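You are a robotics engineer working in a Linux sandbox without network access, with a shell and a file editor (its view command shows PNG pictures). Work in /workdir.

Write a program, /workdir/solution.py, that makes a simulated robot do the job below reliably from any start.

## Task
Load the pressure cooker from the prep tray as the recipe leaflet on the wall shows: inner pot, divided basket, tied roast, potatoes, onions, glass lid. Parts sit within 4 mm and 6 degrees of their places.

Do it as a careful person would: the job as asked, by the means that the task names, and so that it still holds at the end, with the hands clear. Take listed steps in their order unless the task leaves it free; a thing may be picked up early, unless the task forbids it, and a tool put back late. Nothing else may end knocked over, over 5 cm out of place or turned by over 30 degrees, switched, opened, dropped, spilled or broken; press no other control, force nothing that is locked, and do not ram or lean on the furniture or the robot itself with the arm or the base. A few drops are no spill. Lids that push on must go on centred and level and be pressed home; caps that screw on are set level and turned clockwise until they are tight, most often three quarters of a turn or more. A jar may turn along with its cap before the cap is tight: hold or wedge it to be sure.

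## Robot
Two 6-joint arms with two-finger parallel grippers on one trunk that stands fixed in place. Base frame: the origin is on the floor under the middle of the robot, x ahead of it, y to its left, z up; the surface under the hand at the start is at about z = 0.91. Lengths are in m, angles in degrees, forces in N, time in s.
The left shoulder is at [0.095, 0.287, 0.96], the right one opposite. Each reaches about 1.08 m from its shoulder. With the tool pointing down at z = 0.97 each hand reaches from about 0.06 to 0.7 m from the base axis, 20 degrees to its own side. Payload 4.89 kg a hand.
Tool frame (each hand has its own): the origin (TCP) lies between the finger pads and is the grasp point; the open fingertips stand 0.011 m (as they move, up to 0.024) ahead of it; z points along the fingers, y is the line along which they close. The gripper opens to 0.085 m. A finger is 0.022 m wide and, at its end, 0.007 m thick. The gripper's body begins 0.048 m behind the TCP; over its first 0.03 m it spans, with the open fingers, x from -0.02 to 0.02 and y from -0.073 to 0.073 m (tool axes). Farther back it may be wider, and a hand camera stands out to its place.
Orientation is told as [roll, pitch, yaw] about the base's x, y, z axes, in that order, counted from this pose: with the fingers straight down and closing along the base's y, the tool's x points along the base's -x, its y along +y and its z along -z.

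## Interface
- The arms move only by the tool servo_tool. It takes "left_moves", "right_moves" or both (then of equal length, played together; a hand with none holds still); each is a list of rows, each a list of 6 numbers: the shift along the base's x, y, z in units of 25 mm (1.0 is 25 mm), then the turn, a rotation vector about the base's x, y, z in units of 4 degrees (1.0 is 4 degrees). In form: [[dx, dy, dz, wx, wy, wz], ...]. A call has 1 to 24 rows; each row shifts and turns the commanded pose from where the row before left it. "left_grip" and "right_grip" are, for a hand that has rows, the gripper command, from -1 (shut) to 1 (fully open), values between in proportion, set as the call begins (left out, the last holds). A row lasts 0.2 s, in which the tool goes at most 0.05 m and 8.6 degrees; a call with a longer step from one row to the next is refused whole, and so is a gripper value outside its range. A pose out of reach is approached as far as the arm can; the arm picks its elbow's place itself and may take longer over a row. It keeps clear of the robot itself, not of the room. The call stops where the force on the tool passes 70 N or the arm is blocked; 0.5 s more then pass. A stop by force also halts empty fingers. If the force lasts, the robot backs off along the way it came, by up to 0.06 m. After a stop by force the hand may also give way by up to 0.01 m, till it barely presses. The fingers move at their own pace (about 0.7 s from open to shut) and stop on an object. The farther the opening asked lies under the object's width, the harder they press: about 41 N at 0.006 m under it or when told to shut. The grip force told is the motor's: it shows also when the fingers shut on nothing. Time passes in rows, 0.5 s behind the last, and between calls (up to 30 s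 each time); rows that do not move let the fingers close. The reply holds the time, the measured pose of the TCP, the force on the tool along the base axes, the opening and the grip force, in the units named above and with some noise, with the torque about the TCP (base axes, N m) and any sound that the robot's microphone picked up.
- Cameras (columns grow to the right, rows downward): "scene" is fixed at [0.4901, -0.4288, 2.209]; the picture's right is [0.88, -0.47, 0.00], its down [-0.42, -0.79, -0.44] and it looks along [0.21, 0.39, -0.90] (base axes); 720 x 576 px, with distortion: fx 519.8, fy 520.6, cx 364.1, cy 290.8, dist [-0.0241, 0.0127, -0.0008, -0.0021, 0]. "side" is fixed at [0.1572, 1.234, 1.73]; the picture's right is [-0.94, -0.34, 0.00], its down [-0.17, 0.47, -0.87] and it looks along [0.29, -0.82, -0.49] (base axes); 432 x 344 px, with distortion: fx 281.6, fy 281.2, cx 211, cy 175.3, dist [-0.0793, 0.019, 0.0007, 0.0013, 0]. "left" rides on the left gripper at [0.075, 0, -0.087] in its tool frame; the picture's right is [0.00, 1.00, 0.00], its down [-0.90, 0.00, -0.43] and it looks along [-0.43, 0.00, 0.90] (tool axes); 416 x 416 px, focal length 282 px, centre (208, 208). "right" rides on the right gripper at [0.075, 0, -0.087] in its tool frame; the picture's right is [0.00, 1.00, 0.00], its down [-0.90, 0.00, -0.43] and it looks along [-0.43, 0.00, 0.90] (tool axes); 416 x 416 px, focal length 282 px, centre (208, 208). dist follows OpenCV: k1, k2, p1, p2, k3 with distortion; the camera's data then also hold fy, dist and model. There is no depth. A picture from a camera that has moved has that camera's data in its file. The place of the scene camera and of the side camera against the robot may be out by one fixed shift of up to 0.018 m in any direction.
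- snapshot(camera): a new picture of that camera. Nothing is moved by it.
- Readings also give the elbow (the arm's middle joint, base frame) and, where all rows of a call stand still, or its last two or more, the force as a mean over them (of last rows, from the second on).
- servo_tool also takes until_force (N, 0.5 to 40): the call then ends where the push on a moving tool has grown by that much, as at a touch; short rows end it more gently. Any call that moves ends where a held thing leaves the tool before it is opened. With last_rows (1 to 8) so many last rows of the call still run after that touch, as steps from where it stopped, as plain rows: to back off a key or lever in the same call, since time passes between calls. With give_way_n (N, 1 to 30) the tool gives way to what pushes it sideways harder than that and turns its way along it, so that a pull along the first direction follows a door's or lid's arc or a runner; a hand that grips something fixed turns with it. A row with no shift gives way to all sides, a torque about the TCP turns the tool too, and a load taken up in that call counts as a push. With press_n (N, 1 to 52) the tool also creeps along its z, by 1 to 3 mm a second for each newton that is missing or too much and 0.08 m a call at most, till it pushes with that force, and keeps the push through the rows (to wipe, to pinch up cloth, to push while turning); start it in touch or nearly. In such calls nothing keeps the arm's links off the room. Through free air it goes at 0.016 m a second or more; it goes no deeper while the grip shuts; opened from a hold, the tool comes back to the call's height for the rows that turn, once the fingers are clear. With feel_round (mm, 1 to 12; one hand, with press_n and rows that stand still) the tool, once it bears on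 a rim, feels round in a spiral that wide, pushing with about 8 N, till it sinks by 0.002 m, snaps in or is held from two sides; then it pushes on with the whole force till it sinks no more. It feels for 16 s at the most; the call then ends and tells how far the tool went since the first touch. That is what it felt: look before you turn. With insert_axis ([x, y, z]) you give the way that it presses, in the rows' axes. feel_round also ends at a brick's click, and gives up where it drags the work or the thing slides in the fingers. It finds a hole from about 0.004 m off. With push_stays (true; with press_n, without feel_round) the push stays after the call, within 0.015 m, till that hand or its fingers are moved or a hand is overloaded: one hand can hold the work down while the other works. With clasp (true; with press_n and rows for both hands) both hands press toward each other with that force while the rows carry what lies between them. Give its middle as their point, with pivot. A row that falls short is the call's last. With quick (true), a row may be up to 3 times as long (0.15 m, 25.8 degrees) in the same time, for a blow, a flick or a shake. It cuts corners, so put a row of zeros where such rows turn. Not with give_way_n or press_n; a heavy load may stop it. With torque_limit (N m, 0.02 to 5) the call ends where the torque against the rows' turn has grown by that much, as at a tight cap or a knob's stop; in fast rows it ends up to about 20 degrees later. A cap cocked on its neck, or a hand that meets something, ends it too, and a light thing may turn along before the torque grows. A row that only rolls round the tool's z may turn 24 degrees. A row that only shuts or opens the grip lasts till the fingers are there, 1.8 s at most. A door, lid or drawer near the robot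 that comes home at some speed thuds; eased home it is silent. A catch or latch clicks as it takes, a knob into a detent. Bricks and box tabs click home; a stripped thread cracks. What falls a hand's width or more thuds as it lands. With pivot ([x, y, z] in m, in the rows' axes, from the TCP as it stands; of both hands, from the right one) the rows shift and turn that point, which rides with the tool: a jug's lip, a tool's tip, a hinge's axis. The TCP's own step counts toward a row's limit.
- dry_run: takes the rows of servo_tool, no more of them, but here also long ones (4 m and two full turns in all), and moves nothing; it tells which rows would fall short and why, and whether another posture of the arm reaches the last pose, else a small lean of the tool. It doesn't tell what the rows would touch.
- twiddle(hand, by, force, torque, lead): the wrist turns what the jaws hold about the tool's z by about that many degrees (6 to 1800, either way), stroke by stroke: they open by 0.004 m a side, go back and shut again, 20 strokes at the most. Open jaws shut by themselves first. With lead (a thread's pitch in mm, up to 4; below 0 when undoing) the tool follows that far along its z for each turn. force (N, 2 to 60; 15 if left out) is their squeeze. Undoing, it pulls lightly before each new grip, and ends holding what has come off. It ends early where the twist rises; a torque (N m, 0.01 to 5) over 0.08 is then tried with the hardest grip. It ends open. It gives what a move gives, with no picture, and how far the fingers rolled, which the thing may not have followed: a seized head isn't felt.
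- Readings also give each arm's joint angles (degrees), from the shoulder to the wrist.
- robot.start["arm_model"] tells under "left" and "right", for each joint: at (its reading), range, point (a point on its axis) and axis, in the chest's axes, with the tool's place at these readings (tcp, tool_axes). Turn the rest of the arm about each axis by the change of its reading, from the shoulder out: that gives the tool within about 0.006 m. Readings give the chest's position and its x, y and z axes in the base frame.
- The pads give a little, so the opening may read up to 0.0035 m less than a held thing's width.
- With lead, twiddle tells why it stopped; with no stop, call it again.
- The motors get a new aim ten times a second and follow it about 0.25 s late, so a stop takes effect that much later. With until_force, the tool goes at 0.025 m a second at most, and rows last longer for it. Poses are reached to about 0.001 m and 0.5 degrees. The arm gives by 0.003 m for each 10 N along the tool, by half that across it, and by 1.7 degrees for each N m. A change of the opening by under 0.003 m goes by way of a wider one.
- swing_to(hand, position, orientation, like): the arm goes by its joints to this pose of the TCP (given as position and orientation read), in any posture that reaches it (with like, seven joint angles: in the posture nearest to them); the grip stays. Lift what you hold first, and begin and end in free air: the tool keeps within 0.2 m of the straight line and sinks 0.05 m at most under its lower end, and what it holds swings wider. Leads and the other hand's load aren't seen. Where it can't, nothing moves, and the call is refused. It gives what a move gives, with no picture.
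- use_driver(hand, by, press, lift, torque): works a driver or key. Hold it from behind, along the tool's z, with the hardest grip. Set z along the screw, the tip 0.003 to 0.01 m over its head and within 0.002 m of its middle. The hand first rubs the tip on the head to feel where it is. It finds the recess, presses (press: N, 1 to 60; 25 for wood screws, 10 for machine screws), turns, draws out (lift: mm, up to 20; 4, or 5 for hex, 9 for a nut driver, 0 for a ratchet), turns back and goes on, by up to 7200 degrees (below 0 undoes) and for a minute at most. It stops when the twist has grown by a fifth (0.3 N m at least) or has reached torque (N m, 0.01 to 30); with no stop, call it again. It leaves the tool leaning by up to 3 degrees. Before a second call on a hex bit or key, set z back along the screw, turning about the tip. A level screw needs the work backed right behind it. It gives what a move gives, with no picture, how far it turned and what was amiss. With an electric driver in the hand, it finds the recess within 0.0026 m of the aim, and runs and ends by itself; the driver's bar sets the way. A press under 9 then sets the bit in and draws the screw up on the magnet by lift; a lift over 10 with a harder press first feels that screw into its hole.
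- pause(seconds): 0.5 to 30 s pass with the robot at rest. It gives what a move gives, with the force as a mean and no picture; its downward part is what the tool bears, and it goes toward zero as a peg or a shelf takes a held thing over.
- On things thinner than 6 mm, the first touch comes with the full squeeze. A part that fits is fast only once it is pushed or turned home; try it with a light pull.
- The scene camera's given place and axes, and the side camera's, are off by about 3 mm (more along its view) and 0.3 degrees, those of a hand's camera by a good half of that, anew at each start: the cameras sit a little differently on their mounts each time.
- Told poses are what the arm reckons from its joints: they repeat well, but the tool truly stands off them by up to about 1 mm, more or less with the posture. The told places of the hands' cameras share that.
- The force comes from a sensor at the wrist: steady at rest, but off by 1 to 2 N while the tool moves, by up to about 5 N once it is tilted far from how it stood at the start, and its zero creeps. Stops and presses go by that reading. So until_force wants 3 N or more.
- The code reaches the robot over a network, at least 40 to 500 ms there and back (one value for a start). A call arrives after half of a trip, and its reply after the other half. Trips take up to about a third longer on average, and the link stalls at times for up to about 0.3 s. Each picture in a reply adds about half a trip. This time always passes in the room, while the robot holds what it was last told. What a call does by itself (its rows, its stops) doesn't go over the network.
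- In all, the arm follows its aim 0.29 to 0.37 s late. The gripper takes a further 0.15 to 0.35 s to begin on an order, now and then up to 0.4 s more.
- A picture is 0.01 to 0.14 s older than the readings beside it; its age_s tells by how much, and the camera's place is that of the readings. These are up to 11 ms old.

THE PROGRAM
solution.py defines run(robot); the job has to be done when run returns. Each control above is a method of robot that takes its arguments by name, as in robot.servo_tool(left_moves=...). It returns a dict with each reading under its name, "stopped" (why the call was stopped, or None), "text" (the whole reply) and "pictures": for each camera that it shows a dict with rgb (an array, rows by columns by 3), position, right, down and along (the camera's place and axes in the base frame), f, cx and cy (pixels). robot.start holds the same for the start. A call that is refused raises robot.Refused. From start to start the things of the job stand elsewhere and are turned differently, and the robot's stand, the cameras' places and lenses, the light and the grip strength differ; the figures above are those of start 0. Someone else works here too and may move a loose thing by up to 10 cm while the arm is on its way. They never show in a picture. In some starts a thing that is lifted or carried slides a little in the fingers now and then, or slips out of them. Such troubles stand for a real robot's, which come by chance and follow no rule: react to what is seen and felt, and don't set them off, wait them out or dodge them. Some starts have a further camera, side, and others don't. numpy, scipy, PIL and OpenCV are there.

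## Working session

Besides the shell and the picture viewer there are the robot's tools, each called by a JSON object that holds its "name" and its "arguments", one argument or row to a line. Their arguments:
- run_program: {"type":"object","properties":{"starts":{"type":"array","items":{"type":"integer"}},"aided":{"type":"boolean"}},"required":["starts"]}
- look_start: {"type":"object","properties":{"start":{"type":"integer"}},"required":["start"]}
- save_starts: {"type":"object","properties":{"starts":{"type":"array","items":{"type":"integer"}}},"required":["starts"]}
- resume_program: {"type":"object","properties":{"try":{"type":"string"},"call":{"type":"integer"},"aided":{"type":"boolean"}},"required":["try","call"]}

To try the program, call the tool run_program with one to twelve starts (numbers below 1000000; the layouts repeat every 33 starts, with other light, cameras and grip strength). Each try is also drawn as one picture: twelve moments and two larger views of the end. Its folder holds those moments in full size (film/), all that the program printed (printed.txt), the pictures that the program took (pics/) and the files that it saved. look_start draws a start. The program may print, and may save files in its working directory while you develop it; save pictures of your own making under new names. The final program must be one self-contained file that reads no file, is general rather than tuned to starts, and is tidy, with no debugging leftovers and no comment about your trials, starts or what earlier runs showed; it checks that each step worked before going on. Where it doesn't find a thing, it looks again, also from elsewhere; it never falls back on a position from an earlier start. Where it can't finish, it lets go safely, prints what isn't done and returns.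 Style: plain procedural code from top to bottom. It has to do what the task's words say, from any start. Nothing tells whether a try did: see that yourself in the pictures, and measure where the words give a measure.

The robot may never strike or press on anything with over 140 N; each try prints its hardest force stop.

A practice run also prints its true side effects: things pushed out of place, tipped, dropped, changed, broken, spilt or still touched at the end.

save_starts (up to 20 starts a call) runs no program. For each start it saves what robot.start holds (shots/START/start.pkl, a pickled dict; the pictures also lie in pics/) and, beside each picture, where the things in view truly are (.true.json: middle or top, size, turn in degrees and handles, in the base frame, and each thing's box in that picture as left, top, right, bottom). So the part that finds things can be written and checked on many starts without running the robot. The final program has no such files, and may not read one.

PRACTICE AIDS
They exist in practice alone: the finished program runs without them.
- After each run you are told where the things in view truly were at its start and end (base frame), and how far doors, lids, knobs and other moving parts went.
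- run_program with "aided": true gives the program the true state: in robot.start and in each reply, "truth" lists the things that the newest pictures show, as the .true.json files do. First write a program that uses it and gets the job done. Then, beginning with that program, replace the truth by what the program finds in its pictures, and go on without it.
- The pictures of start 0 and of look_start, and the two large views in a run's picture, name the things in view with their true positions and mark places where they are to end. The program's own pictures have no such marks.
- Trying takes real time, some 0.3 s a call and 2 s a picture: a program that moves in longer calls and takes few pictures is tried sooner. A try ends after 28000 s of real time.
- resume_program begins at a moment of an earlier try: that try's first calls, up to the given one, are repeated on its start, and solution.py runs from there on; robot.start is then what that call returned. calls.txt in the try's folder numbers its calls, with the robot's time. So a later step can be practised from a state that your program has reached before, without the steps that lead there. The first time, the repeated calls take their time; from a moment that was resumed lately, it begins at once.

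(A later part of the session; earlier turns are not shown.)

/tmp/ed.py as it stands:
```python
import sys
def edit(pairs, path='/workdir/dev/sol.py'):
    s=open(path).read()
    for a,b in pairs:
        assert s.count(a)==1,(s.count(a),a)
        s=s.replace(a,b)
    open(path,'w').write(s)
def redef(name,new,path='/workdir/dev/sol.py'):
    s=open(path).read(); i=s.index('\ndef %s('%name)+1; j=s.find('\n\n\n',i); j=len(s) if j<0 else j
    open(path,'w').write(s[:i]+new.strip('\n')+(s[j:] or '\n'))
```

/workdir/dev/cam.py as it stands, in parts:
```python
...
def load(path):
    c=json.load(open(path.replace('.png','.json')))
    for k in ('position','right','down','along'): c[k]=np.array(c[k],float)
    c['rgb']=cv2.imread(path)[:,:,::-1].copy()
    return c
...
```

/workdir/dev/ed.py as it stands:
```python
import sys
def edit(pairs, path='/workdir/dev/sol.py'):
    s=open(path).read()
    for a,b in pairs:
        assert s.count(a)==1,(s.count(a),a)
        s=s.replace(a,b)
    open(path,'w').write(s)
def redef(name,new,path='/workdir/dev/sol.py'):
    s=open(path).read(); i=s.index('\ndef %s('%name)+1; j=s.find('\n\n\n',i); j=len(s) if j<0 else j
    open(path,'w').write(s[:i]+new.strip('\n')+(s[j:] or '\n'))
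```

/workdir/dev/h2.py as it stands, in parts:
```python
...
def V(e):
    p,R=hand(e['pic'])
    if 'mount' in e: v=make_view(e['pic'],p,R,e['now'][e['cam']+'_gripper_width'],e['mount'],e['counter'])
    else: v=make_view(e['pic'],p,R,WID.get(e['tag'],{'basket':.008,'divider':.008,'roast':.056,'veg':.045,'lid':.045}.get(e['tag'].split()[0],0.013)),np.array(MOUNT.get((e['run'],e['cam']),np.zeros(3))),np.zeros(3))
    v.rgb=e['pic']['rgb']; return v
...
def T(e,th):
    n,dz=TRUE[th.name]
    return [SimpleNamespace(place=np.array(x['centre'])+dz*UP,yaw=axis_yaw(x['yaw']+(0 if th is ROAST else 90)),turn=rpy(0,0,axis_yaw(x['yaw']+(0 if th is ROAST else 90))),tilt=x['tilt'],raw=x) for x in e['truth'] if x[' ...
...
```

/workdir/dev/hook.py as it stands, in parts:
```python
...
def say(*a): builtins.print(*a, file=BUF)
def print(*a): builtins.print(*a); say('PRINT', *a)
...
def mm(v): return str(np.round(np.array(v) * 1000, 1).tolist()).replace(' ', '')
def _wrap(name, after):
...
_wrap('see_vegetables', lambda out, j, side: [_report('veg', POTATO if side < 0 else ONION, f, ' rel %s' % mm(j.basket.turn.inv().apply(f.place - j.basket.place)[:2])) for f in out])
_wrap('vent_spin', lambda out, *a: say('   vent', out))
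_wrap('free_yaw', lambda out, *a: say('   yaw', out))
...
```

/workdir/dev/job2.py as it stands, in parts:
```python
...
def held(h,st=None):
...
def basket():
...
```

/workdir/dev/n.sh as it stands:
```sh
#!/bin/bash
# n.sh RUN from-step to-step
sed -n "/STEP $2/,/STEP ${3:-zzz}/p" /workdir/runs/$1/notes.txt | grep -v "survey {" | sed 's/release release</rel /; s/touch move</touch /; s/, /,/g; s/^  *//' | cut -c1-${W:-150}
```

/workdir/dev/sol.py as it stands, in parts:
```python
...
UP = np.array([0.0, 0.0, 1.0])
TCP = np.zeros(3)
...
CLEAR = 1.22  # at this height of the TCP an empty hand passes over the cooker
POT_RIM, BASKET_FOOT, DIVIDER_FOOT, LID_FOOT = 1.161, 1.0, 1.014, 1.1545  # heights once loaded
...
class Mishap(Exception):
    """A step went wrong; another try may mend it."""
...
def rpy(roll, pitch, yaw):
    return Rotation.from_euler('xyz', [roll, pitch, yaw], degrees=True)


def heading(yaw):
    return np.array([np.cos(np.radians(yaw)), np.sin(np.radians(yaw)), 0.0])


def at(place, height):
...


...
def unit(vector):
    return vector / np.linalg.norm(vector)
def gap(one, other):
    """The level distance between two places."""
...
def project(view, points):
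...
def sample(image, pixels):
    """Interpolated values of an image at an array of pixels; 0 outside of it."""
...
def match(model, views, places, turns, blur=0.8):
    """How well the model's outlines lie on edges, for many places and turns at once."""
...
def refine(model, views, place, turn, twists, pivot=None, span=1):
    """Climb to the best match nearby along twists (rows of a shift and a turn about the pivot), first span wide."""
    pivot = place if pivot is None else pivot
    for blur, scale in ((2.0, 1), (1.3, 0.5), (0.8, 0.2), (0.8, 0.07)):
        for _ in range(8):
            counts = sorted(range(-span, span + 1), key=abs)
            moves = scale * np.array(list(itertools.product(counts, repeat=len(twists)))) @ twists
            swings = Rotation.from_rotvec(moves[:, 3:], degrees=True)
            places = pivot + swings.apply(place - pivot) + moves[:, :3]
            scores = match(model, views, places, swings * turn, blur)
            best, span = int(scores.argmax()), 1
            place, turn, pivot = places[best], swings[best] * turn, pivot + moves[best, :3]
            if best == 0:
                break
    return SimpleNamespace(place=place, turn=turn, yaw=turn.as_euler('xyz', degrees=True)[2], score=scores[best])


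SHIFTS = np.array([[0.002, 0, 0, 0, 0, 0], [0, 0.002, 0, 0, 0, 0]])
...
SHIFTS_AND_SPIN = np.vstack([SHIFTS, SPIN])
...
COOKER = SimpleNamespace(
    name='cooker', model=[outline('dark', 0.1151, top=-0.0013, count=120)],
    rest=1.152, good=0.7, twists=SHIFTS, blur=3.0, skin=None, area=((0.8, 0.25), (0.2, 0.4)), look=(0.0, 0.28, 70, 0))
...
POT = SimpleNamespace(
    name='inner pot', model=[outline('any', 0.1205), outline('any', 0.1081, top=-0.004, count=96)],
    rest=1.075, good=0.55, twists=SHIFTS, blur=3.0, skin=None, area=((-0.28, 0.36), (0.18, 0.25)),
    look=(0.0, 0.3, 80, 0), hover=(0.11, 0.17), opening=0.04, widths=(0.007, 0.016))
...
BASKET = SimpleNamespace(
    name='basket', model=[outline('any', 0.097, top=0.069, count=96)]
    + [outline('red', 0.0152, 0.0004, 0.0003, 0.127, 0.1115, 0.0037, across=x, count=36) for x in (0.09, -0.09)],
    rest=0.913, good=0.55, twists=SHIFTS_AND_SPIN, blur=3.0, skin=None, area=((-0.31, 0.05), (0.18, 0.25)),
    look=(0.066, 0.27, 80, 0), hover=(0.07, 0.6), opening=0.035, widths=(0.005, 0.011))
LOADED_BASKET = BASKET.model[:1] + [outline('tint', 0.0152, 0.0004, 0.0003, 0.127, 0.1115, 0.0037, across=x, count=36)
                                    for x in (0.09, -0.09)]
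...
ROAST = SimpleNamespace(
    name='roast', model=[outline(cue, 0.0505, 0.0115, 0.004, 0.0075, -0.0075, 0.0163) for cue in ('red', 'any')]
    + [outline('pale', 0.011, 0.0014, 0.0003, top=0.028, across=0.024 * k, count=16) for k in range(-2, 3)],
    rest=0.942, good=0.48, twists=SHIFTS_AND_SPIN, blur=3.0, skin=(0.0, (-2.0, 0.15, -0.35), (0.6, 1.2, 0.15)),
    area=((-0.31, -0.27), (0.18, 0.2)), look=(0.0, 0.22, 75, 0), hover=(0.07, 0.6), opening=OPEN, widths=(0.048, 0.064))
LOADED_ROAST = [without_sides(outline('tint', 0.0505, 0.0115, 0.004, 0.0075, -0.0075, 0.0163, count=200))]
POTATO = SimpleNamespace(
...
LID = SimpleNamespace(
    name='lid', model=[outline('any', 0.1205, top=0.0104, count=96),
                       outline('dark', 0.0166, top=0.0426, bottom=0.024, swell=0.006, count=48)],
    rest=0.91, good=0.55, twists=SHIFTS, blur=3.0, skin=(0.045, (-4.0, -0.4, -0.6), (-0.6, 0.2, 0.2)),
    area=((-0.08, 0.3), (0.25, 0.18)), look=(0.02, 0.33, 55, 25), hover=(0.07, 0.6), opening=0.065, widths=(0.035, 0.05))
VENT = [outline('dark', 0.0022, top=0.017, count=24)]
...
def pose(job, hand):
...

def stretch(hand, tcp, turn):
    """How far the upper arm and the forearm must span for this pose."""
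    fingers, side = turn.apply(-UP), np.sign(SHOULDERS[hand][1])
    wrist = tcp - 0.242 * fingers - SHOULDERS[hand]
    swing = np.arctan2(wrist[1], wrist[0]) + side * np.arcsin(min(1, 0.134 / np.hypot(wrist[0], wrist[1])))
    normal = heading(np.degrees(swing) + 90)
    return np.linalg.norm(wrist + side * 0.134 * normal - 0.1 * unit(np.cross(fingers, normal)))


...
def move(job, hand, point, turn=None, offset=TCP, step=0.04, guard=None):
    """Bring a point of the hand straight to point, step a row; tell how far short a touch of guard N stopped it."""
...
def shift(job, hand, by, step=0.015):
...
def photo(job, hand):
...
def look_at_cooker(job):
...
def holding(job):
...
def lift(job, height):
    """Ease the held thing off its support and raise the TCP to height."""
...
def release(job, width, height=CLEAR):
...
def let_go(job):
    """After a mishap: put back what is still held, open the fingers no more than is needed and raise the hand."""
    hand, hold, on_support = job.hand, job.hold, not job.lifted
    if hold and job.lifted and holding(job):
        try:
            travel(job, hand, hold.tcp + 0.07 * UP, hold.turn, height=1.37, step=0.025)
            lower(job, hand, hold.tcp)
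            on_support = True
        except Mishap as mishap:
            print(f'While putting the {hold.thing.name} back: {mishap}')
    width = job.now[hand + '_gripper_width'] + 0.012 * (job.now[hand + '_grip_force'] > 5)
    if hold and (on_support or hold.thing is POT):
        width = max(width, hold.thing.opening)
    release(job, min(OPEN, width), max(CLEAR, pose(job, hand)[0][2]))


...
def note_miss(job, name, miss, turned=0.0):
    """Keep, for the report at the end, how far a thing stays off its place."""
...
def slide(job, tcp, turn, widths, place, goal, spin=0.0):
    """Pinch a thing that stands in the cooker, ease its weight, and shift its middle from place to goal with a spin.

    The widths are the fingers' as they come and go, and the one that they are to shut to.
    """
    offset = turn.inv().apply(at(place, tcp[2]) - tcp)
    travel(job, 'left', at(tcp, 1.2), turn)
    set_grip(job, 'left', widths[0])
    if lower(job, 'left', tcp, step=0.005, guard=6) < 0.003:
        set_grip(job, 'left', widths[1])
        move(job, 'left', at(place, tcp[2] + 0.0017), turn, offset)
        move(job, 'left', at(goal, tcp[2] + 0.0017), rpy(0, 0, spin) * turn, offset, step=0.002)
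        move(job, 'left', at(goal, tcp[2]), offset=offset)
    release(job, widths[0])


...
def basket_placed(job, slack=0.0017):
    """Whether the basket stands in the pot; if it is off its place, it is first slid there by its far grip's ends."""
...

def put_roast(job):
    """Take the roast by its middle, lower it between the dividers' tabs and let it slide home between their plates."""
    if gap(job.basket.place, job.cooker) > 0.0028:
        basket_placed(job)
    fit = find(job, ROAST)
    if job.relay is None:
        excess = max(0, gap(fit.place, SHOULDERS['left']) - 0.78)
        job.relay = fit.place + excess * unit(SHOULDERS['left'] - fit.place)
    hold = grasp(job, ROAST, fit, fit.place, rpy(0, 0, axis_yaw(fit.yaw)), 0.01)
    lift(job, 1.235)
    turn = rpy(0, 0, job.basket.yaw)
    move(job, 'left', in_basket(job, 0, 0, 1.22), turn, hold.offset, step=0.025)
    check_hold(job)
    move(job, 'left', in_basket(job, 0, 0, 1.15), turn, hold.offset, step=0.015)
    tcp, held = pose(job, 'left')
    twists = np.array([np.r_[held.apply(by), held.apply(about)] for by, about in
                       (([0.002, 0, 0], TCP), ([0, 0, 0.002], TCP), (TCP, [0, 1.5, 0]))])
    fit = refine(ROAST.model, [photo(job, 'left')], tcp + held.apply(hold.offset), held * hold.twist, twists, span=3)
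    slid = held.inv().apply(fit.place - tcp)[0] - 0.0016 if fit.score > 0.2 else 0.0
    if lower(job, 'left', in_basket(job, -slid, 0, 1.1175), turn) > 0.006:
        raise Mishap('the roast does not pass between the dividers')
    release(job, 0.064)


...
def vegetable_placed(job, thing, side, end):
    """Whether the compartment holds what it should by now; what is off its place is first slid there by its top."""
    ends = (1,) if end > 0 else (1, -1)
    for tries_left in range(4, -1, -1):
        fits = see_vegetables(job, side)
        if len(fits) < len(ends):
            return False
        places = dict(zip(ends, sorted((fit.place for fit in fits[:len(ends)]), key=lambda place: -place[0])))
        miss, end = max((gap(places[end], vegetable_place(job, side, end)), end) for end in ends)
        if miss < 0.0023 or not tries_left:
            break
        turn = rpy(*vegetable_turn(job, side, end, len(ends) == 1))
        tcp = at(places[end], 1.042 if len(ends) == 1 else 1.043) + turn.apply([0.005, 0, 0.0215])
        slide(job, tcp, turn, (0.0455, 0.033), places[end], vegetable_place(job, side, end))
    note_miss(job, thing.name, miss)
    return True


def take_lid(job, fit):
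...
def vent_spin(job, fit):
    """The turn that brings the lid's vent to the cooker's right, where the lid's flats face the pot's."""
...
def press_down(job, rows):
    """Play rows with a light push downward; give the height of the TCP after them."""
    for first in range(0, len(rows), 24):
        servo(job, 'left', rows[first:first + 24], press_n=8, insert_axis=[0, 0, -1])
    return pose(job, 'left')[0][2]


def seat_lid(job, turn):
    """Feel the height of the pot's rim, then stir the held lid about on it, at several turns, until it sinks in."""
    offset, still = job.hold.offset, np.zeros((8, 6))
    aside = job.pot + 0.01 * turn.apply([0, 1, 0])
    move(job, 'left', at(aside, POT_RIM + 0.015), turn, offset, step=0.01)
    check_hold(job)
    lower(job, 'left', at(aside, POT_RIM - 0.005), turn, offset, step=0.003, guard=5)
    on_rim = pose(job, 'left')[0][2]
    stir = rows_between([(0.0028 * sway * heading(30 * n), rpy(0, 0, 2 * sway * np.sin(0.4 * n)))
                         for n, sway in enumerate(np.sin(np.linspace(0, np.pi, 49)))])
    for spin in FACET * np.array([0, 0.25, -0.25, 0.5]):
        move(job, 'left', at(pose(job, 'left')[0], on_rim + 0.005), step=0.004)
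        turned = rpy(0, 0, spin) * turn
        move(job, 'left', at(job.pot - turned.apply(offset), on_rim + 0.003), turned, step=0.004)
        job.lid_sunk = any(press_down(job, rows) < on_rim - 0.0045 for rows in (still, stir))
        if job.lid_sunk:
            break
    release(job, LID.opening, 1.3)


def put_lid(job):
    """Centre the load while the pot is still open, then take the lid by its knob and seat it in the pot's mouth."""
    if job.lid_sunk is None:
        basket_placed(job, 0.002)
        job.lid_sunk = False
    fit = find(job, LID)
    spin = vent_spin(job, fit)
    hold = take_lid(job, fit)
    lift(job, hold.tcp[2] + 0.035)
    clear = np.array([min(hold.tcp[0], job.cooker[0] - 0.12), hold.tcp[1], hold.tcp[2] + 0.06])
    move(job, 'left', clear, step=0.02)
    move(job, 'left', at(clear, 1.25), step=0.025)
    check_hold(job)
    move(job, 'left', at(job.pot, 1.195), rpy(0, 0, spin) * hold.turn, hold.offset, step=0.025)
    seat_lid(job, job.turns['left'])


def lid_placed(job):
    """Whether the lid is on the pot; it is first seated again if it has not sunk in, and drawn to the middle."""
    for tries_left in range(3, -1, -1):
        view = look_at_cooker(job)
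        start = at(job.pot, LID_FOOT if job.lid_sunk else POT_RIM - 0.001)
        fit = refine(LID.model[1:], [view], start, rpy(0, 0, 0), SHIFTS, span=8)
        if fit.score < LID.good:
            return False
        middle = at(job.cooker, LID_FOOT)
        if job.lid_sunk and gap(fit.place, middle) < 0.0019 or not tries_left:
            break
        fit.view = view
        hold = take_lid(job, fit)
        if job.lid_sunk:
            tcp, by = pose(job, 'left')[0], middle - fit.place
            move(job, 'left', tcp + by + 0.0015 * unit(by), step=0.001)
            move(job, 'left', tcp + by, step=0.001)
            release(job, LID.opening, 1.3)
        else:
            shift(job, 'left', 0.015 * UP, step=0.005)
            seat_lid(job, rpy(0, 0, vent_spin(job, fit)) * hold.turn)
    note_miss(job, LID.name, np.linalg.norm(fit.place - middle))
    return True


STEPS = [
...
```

View /workdir/view/a.png

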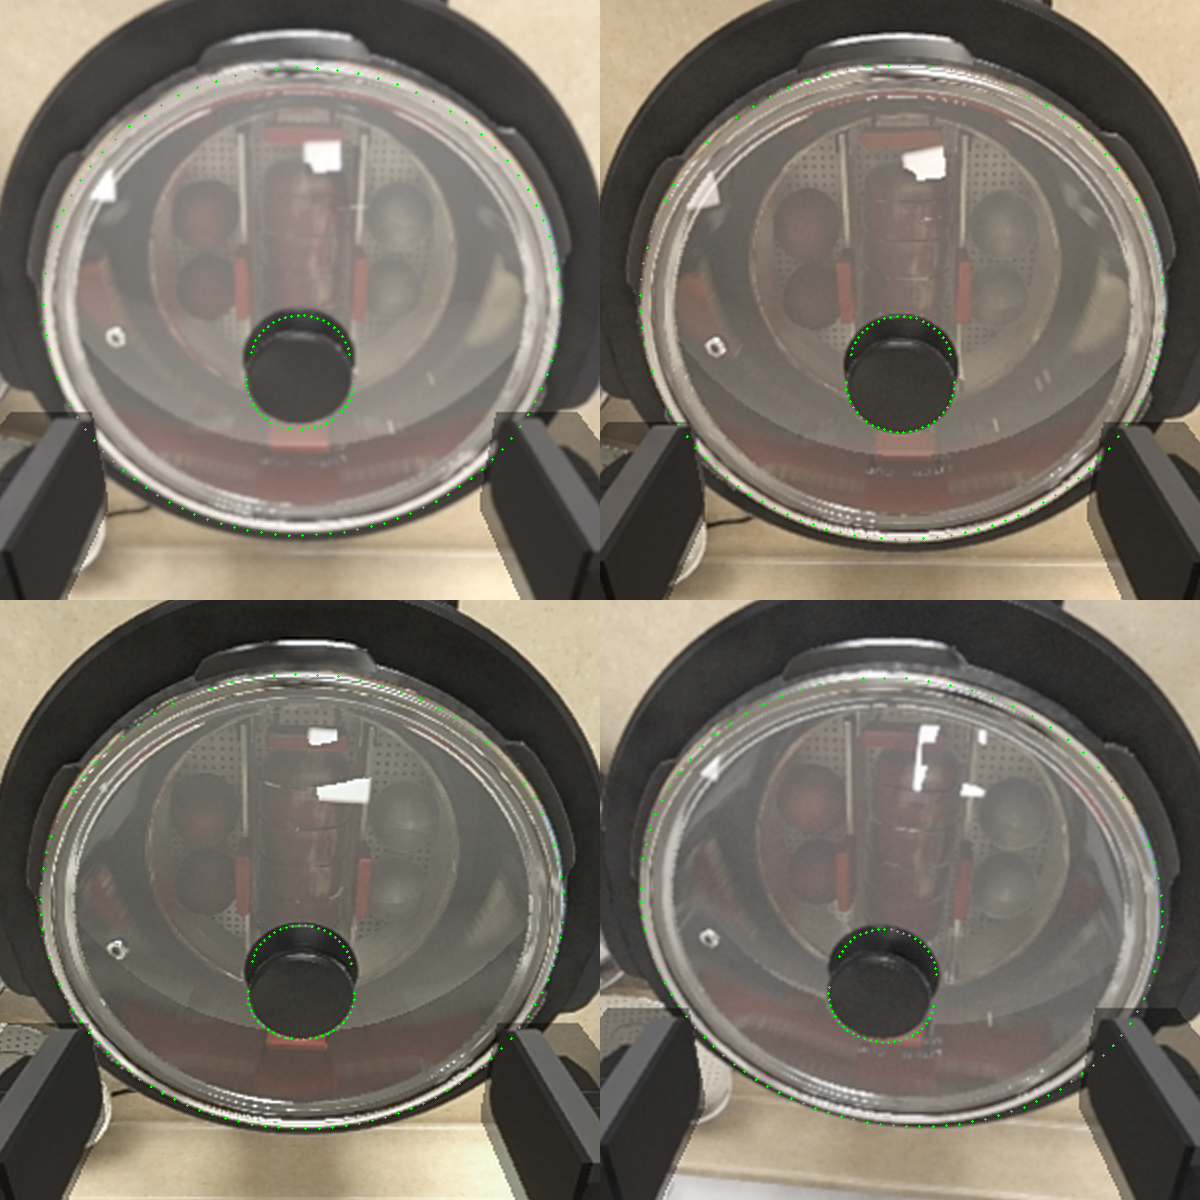

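```bash
cd /workdir && cat > dev/t31.py <<'EOF'
import sys,glob; sys.path.insert(0,'/workdir/dev')
from h2 import *
R={'pot':[], 'basket':[], 'lid':[], 'cooker':[]}
for d in sorted(glob.glob('/workdir/runs/02[58]_*')+glob.glob('/workdir/runs/034*')):
    try: L=pickle.load(open(d+'/log.pkl','rb'))
    except Exception: continue
    E0=[x for x in L if 'find_cooker' in x['tag']][-1]; c=T(E0,COOKER)[0]
    ce=(refine(COOKER.model,[V(E0)],c.place,rpy(0,0,0),SHIFTS).place-c.place)[:2]*1000
    out={}
    for key,tag,th,model,z,tw in (('pot','look_at_cooker<pot_placed',POT,POT.model,POT_RIM,SHIFTS),('basket','peek<',BASKET,LOADED_BASKET,BASKET_FOOT,SHIFTS_AND_SPIN),('lid','look_at_cooker<lid_placed',LID,LID.model,LID_FOOT,SHIFTS)):
        A=[]
        for e in [e for e in L if tag in e['tag']][-4:]:
            t=T(e,th)
            if not t: continue
            t=t[0]
            if gap(t.place,c.place)>0.02: continue
            f=refine(model,[V(e)],at(t.place,z),t.turn,tw,span=2); A.append((f.place-t.place)[:2]*1000)
        if A: out[key]=np.mean(A,0); R[key].append(out[key]-ce)
    R['cooker'].append(ce)
    print(d[-11:],'cooker',ce,{k:v.round(1).tolist() for k,v in out.items()})
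for k,v in R.items(): print(k,np.mean(v,0).round(2).tolist(),np.std(v,0).round(2).tolist())
EOF
python3 dev/t31.py; python3 dev/res.py 034
```

```text
/025_start0 cooker [-0.7 -2.1] {'pot': [-1.1, -1.8], 'basket': [-1.2, -1.6], 'lid': [-1.9, -1.9]}
/025_start1 cooker [0.7 0. ] {'pot': [0.3, 0.3], 'basket': [-0.3, 0.2], 'lid': [-0.1, 0.6]}
025_start21 cooker [0.  1.4] {'pot': [-0.2, 1.2], 'basket': [-0.0, 0.7], 'lid': [-0.4, 1.5]}
025_start23 cooker [-0.5  0.6] {'pot': [-0.2, 0.4], 'basket': [-0.2, 0.6], 'lid': [-1.1, 0.9]}
025_start24 cooker [-0.7 -1.3] {'pot': [-0.6, -1.4], 'basket': [-1.3, -1.8], 'lid': [-0.7, -1.1]}
/025_start3 cooker [ 0.4 -1. ] {'pot': [-0.1, -1.0], 'basket': [0.1, -0.8], 'lid': [-0.5, -0.9]}
/025_start6 cooker [-0.4 -0.3] {'pot': [-0.4, 0.0], 'basket': [-0.6, -0.0], 'lid': [-1.4, -0.7]}
/025_start8 cooker [ 0.  -0.3] {'pot': [-0.0, -0.5], 'basket': [-0.1, -0.6], 'lid': [-1.3, -0.3]}
028_start35 cooker [ 0.4 -0.7] {'pot': [0.5, -0.6], 'basket': [0.6, -0.5], 'lid': [-0.3, -0.7]}
028_start37 cooker [-1.  -0.4] {'pot': [-1.0, 0.3], 'basket': [-1.1, 0.4], 'lid': [-2.7, 0.1]}
028_start38 cooker [0.9 0.1] {'pot': [0.4, 0.0], 'basket': [0.1, 0.3]}
028_start40 cooker [-0.1  0.9] {'pot': [0.1, 0.6], 'basket': [-0.6, 0.4], 'lid': [-1.0, 0.3]}
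028_start44 cooker [0.5 0.5] {'pot': [0.3, 0.4], 'basket': [-0.1, 0.7], 'lid': [-0.5, 0.3]}
028_start45 cooker [-0.5  0.3] {}
028_start46 cooker [ 0.  -0.1] {'pot': [-0.3, -0.3], 'basket': [-0.1, 0.1]}
028_start63 cooker [ 0.  -0.3] {'pot': [-0.2, 0.2], 'basket': [0.4, 0.0], 'lid': [-0.9, -0.4]}
034_start38 cooker [0.5 0.3] {'pot': [0.0, 0.7], 'basket': [-0.3, 0.3], 'lid': [-0.3, 0.9]}
034_start44 cooker [0.5 0.4] {'pot': [-0.0, 0.3], 'basket': [-0.5, 0.9], 'lid': [0.1, 0.4]}
034_start45 cooker [-0.4  0. ] {'pot': [-0.3, 0.2], 'basket': [-0.1, 0.6], 'lid': [-1.4, 0.0]}
034_start46 cooker [0.  0.1] {'pot': [-0.1, 0.1], 'basket': [-0.3, -0.5], 'lid': [-0.8, 0.4]}
034_start69 cooker [-1.  -0.6] {'pot': [-0.6, -0.8], 'basket': [-2.1, -1.0], 'lid': [-2.3, -0.6]}
034_start71 cooker [-0.3 -1.4] {'pot': [-0.7, -0.8], 'basket': [-0.4, -0.5], 'lid': [-1.1, -1.1]}
034_start75 cooker [-0.6 -0.3] {'pot': [-0.9, 0.1], 'basket': [-0.6, 0.0], 'lid': [-0.9, 0.7]}
034_start80 cooker [0.3 0.3] {'pot': [-0.4, 0.5], 'basket': [0.4, 0.3], 'lid': [-1.4, 0.6]}
pot [-0.17, 0.1] [0.29, 0.28]
basket [-0.29, 0.1] [0.43, 0.44]
lid [-0.87, 0.15] [0.4, 0.34]
cooker [-0.09, -0.17] [0.52, 0.75]
38 pot(-1,0)f2 bask(-1,1)y3 div(-2,1)y3 div(0,2)y3 roast(-1,1) p(2,3) p(0,0) o(-4,1)! o(-3,0) lid(-1,0)y2 | slides 5 stirs 1 
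44 pot(1,0)f1 bask(2,0) div(2,1) div(2,0) roast(2,2) p(5,1)! p(2,-1) o(2,0) o(-1,1) lid(1,0) | slides 4 stirs 1 
45 pot(1,0)f1 bask(2,-1) div(1,0) div(0,0) roast(-2,-1) p(3,-1) p(2,-1) o(1,1) o(2,0) lid(1,0) | slides 5 stirs 0 
46 pot(0,0)f1 bask(0,2) div(-1,2) div(0,3) roast(-1,3) p(1,3) p(-1,2) o(0,2) o(-2,2) lid(0,0) | slides 5 stirs 1 
69 pot(1,0)f0 bask(2,0) div(3,0) div(3,0) roast(2,0)y-4 p(2,-1) p(-1,-1) o(2,0) o(3,0) lid(1,0) | slides 7 stirs 1 
71 pot(2,0)f1 bask(2,-1) div(2,-1) div(2,-2) roast(2,-2)y-2 p(2,-1) p(1,-4)! o(2,0) o(1,-2) lid(2,0) | slides 6 stirs 1 
75 pot(-4,0)f-1 bask(-5,1)! div(-7,0)! div(-4,0)! roast(-6,-1)y-3t36! p(-7,0)! p(-7,0)! o(-4,0)! o(-5,1)! lid(-4,0,z2)y-3t1! | slides 8 stirs 2 
80 pot(1,0)f0 bask(-1,0) div(-2,0) div(1,0) roast(0,0)y-2 p(-1,-1) p(0,0) o(-3,-1) o(0,1) lid(1,-1) | slides 3 stirs 1 
```

```bash
cd /workdir && grep -h "grasp<take_lid" runs/02[58]_*/notes.txt runs/034_*/notes.txt | awk '{print $2,$5,$7,$9}' | sort | uniq -c | awk '{printf "%s %s %s %s | ", substr($2,16),$3,$4,$5; if(NR%3==0)print ""}'; echo; cat > dev/t32.py <<'EOF'
import sys,glob; sys.path.insert(0,'/workdir/dev')
from h2 import *
rng=np.random.default_rng(0); neg=[]
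for d in sorted(glob.glob('/workdir/runs/028_*')+glob.glob('/workdir/runs/034*')):
    L=pickle.load(open(d+'/log.pkl','rb'))
    for e in [e for e in L if 'grasp<take_lid<put_lid' in e['tag']][:1]:
        v=V(e); t=T(e,LID)[0]
        P=np.array([t.place+rng.uniform(0.02,0.1)*heading(rng.uniform(0,360)) for _ in range(200)])
        neg.append(match(LID.model,[v],P,rpy(0,0,0)))
neg=np.concatenate(neg); print(np.percentile(neg,[50,90,99,100]).round(2).tolist())
EOF
python3 dev/t32.py; grep -h "rel slide<veg" -r /dev/null; W=170 dev/n.sh 034_start69 'first potato' 'lid' | grep -v "close left\|grasp<\|yaw -\?[0-9]*$\|see_basket" | head -60
```

```text
lid_placed 0.78 0.56 [-1.4,0.3,-2.0] | lid_placed 0.79 0.56 [-1.3,-0.0,-2.0] | lid_placed 0.79 0.56 [-1.4,0.1,-2.0] | 
lid_placed 0.79 0.62 [-0.1,-0.5,-2.0] | lid_placed 0.81 0.56 [-1.3,-0.0,-2.0] | lid_placed 0.81 0.60 [-0.5,-0.4,-2.0] | 
lid_placed 0.81 0.60 [-1.4,0.1,-2.0] | lid_placed 0.81 0.63 [0.1,-0.3,-2.0] | lid_placed 0.94 0.78 [-0.6,0.4,0.0] | 
lid_placed 1.01 0.98 [0.1,0.4,0.0] | lid_placed 1.03 0.87 [-1.0,0.0,0.0] | lid_placed 1.07 0.90 [-0.8,-0.0,0.0] | 
lid_placed 1.08 0.94 [0.2,-1.2,0.0] | lid_placed 1.09 0.82 [-2.0,-0.8,0.0] | lid_placed 1.12 1.08 [0.2,0.4,0.0] | 
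lid_placed 1.13 1.00 [-2.3,-0.1,0.0] | put_lid 0.83 0.69 [-1.5,-1.9,-0.5] | put_lid 0.83 0.72 [-1.0,-0.5,-0.5] | 
put_lid 0.88 0.77 [-0.3,-2.8,-0.5] | put_lid 0.92 0.85 [-1.3,-1.4,-0.5] | put_lid 0.94 0.86 [-2.2,-1.0,-0.5] | 
put_lid 0.97 0.92 [0.3,-0.3,-0.5] | put_lid 0.98 1.03 [0.9,1.1,-0.5] | put_lid 0.99 0.96 [-0.1,0.3,-0.5] | 
put_lid 0.99 0.97 [0.6,0.7,-0.5] | put_lid 1.00 0.92 [0.5,0.2,-0.5] | put_lid 1.00 0.98 [0.6,0.6,-0.5] | 
put_lid 1.00 1.06 [1.5,-0.8,-0.5] | put_lid 1.00 1.07 [-0.1,0.4,-0.5] | put_lid 1.01 1.05 [0.5,0.8,-0.5] | 
put_lid 1.02 0.91 [-0.7,1.1,-0.5] | put_lid 1.03 1.02 [1.7,1.7,-0.5] | put_lid 1.04 1.07 [0.3,0.8,-0.5] | 
put_lid 1.04 1.08 [0.1,0.3,-0.5] | put_lid 1.05 1.11 [2.0,-0.4,-0.5] | put_lid 1.06 1.09 [1.8,0.0,-0.5] | 
put_lid 1.08 1.07 [0.9,0.6,-0.5] | 
[0.05, 0.13, 0.21, 0.26]
#212 STEP first potato t481
#221 shut t499 p[-361.3,-327.8,952.0] o[9.0,-14.1,-0.1] F[0.1,0.9,0.7] w0.0449 g32 
#227 rel put_vegetable t520 p[18.3,-65.8,1056.3] o[8.9,-14.0,-77.5] F[-0.6,0.6,0.5] w0.0449 g32 
#235 veg potato score 1.13 rel [22.9,-64.1] err [-1.8,-0.1,0.0] TRUE [20.0,-66.0,1035.0] y-168 t0
#243 rel slide<vegetable_placed t556 p[17.9,-65.9,1064.1] o[9.0,-13.9,-78.1] F[-0.6,0.4,0.0] w0.0416 g30 
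#251 veg potato score 1.16 rel [25.2,-63.5] err [-1.5,0.4,0.0] TRUE [22.0,-66.0,1035.0] y-169 t0
#251 STEP second potato t574
#256 close right potato score 0.90 err [-1.2,0.3,3.0] TRUE [-241.0,-536.0,931.0] y-32 t0
#262 shut t597 p[-242.2,-535.7,950.4] o[-0.2,-0.3,0.2] F[-0.1,0.0,0.9] w0.0439 g32 
#267 touch lower<fetch t610 p[-317.1,-242.4,954.6] o[-0.2,0.0,0.0] F[-0.3,0.1,2.3] w0.0439 g32 
#268 touch lower<fetch t611 p[-317.1,-242.4,954.6] o[-0.2,0.0,0.0] F[0.0,0.2,1.8] w0.0439 g32 
#268 rel fetch<put_vegetable t611 p[-317.1,-242.4,954.6] o[-0.2,0.0,0.0] F[0.0,0.2,1.8] w0.0439 g32 
#283 shut t645 p[-317.4,-242.5,952.0] o[-0.3,-12.8,0.0] F[-0.5,1.1,0.3] w0.0439 g32 
#289 rel put_vegetable t665 p[-29.9,-63.8,1068.7] o[0.0,-13.3,-115.8] F[-0.6,0.8,0.4] w0.0439 g31 
#298 veg potato score 1.13 rel [25.0,-63.4] err [-1.6,0.5,0.0] TRUE [22.0,-66.0,1035.0] y-169 t0
#298 veg potato score 1.07 rel [-29.4,-65.2] err [-1.0,-0.6,0.0] TRUE [-33.0,-64.0,1035.0] y-149 t0
#306 rel slide<vegetable_placed t706 p[-30.4,-63.7,1067.0] o[-0.1,-12.9,-116.2] F[-3.0,0.1,8.7] w0.0393 g20 
#315 veg potato score 1.13 rel [25.0,-63.4] err [-1.3,0.4,0.0] TRUE [22.0,-66.0,1035.0] y-169 t0
#315 veg potato score 1.12 rel [-26.5,-65.3] err [0.1,-0.9,0.0] TRUE [-31.0,-64.0,1035.0] y-150 t0
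#315 STEP first onion t727
#321 close right onion score 1.20 err [0.5,-0.2,-1.0] TRUE [-270.0,-393.0,936.0] y-20 t0
#327 shut t754 p[-269.7,-392.9,951.2] o[0.2,0.1,-59.9] F[-0.5,-0.2,1.1] w0.0449 g32 
#332 rel fetch<put_vegetable t767 p[-317.1,-241.9,952.1] o[0.1,0.1,0.0] F[-0.2,-0.4,0.7] w0.0449 g31 
#347 shut t801 p[-317.7,-240.5,953.4] o[-8.9,-14.0,0.1] F[-1.1,0.6,0.8] w0.0436 g32 
#353 rel put_vegetable t822 p[24.6,61.8,1058.6] o[-9.1,-13.9,72.2] F[-0.3,0.7,0.2] w0.0436 g32 
#361 veg onion score 0.90 rel [25.1,64.0] err [-0.3,-0.2,-1.0] TRUE [27.0,62.0,1036.0] y115 t0
#361 STEP second onion t839
#366 close right onion score 1.17 err [-0.1,-0.1,-1.0] TRUE [-270.0,-325.0,936.0] y-90 t0
#372 shut t864 p[-269.2,-325.7,951.2] o[0.0,-0.4,-0.1] F[-0.6,-0.3,3.7] w0.0456 g32 
#377 rel fetch<put_vegetable t875 p[-316.7,-242.1,951.6] o[-0.3,-0.1,0.0] F[-0.2,-0.2,0.6] w0.0456 g32 
#392 shut t908 p[-317.7,-242.4,953.2] o[0.0,-13.2,0.3] F[-0.4,0.5,0.9] w0.0456 g32 
#398 rel put_vegetable t929 p[-23.8,64.2,1068.3] o[0.3,-12.9,109.9] F[-0.5,0.9,-0.1] w0.0456 g32 
#407 veg onion score 0.90 rel [-26.2,64.2] err [-0.8,0.5,-1.0] TRUE [-24.0,64.0,1036.0] y20 t0
#407 veg onion score 0.86 rel [25.1,63.7] err [-0.6,-0.6,-1.0] TRUE [27.0,62.0,1036.0] y115 t0
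#407 STEP lid t949
```

```bash
cd /workdir && cat > dev/e37.py <<'EOF'
import sys; sys.path.insert(0,'/workdir/dev')
from ed import *
edit([
("""LOADED_ROAST = [""", """ROAST_BACK = np.array([[[x, 0.0265 * np.sin(angle), 0.0255 * np.cos(angle)] for angle in np.radians(range(-45, 46, 2))]
                       for x in np.arange(-0.052, -0.005, 0.001)])
LOADED_ROAST = ["""),
("""def put_roast(job):""", '''def see_held_roast(job):
    """The fit of the roast between the fingers, where it may have slid along or down, and dipped."""
    view = photo(job, 'left')
    twists = np.array([np.r_[view.turn.apply(by), view.turn.apply(about)] for by, about in
                       (([0.002, 0, 0], TCP), ([0, 0, 0.002], TCP), (TCP, [0, 1.5, 0]))])
    place, turn = view.tcp + view.turn.apply(job.hold.offset), view.turn * job.hold.twist
    fit = refine(ROAST.model, [view], place, turn, twists, span=3)
    fit.view, fit.along = view, view.turn.inv().apply(fit.place - view.tcp)[0]
    return fit


def marbling(fit, along=0.0, roll=0.0):
    """The pattern on the roast's back as a unit vector, supposing that it is shifted and rolled from its fit."""
    points = fit.place + (ROAST_BACK + [along, 0, 0]) @ (fit.turn * rpy(roll, 0, 0)).as_matrix().T
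    redness = sample(fit.view.tones[..., 1], project(fit.view, points))
    redness -= cv2.GaussianBlur(redness, (0, 0), 5)
    return unit((redness - redness.mean(1, keepdims=True)).ravel())


def roast_roll(before, after):
    """How far the roast has rolled about its length between two fits."""
    pattern, trials = marbling(before), itertools.product(np.arange(-4, 5) / 1000, np.arange(-15, 15, 0.25))
    return max(trials, key=lambda trial: marbling(after, *trial) @ pattern)[1]


def put_roast(job):'''),
("""    lift(job, 1.235)
""", """    taken = see_held_roast(job)
    lift(job, 1.235)
"""),
("""    tcp, held = pose(job, 'left')
    twists = np.array([np.r_[held.apply(by), held.apply(about)] for by, about in
                       (([0.002, 0, 0], TCP), ([0, 0, 0.002], TCP), (TCP, [0, 1.5, 0]))])
    fit = refine(ROAST.model, [photo(job, 'left')], tcp + held.apply(hold.offset), held * hold.twist, twists, span=3)
    slid = held.inv().apply(fit.place - tcp)[0] - 0.0016 if fit.score > 0.2 else 0.0
""", """    fit = see_held_roast(job)
    if abs(roast_roll(taken, fit)) > 1.6 and job.tries_left > 3:
        raise Mishap('the roast has rolled in the fingers and would not land square')
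    slid = fit.along - 0.0016 if fit.score > 0.2 else 0.0
"""),
("""    for _ in range(8):
        try:
            if not job.lifted:""", """    for job.tries_left in range(8, -1, -1):
        try:
            if not job.lifted:"""),
("""            on_support = True
""", """            on_support, job.lifted = True, not holding(job) or gap(hold.tcp, job.cooker) < 0.1
"""),
("""        move(job, 'left', at(place, tcp[2] + 0.0017), turn, offset)
        move(job, 'left', at(goal, tcp[2] + 0.0017), rpy(0, 0, spin) * turn, offset, step=0.002)
        move(job, 'left', at(goal, tcp[2]), offset=offset)
""", """        for point, turned in ((place, turn), (goal, rpy(0, 0, spin) * turn)):
            move(job, 'left', at(point, max(tcp[2] + 0.0017, height_of(job))), turned, offset, step=0.002)
        move(job, 'left', at(goal, max(tcp[2], height_of(job) - 0.0017)), offset=offset)
"""),
("""def stretch(hand, tcp, turn):""", '''def height_of(job):
    """The height of the working hand's TCP."""
    return job.now[job.hand + '_position'][2]


def stretch(hand, tcp, turn):'''),
("""max(CLEAR, pose(job, hand)[0][2]))""", """max(CLEAR, height_of(job)))"""),
("""    return pose(job, 'left')[0][2]
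""", """    return height_of(job)
"""),
("""    on_rim = pose(job, 'left')[0][2]
""", """    on_rim = height_of(job)
"""),
("""FACET * np.array([0, 0.25, -0.25, 0.5])""", """FACET * np.array([0, 0.25, -0.25, 0.5, 0])"""),
("""on_rim - 0.0045""", """on_rim - 0.0057"""),
("""hover=(0.07, 0.6), opening=0.065""", """hover=(0.07, 0.36), opening=0.065"""),
("""        basket_placed(job, 0.002)
""", """        basket_placed(job, 0.0014)
"""),
("""        if miss < 0.0023 or""", """        if miss < 0.002 or"""),
])
redef('lid_placed', '''
def lid_placed(job):
    """Whether the lid is on the pot; it is first seated again if it has not sunk in, and drawn to the middle."""
    for tries_left in range(3, -1, -1):
        view = look_at_cooker(job)
        height = LID_FOOT - 0.002 if job.lid_sunk else POT_RIM - 0.003
        knob = refine(LID.model[1:], [view], at(job.pot, height), rpy(0, 0, 0), SHIFTS, span=8)
        if knob.score < LID.good:
            return False
        fit = refine(LID.model, [view], knob.place, knob.turn, SHIFTS)
        fit.view, by = view, at(job.cooker + (job.pot - job.basket.place) / 2 - fit.place, 0)
        if job.lid_sunk and np.linalg.norm(by) < 0.0013 or not tries_left:
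            break
        hold = take_lid(job, fit)
        if job.lid_sunk:
            tcp = pose(job, 'left')[0]
            move(job, 'left', tcp + by + 0.0015 * unit(by), step=0.001)
            move(job, 'left', tcp + by, step=0.001)
            release(job, LID.opening, 1.3)
        else:
            shift(job, 'left', 0.015 * UP, step=0.005)
            seat_lid(job, rpy(0, 0, vent_spin(job, fit)) * hold.turn)
    note_miss(job, LID.name, np.linalg.norm(fit.place - at(job.cooker, LID_FOOT - 0.002)))
    return True
''')
edit([("_wrap('vent_spin'", "_wrap('roast_roll', lambda out, a, b: say('   ROLL', out, 'ncc %.2f' % max(marbling(b, x / 1000, out) @ marbling(a) for x in range(-4, 5)), 'along', mm([a.along, b.along])))\n_wrap('vent_spin'")], '/workdir/dev/hook.py')
EOF
python3 dev/e37.py && cat dev/sol.py dev/hook.py > solution.py && python3 -c "
import solution" && awk 'length>120{print FILENAME": "FNR": "length}' dev/sol.py; ls runs | sed 's/.*start//' | sort -n | uniq | tr '\n' ' '; python3 - <<'EOF'
import os,re
used=[int(re.sub(r'.*start','',d)) for d in os.listdir('/workdir/runs') if int(d[:3])>=25]
print(sorted(set(u%33 for u in used)))
EOF
```

```text
dev/sol.py: 286: 121
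dev/sol.py: 290: 121
dev/sol.py: 296: 122
0 1 2 3 4 5 6 7 8 10 13 17 21 23 24 27 31 35 37 38 40 44 45 46 63 69 71 75 80 [0, 1, 2, 3, 4, 5, 6, 7, 8, 9, 11, 12, 13, 14, 21, 23, 24, 30]
```

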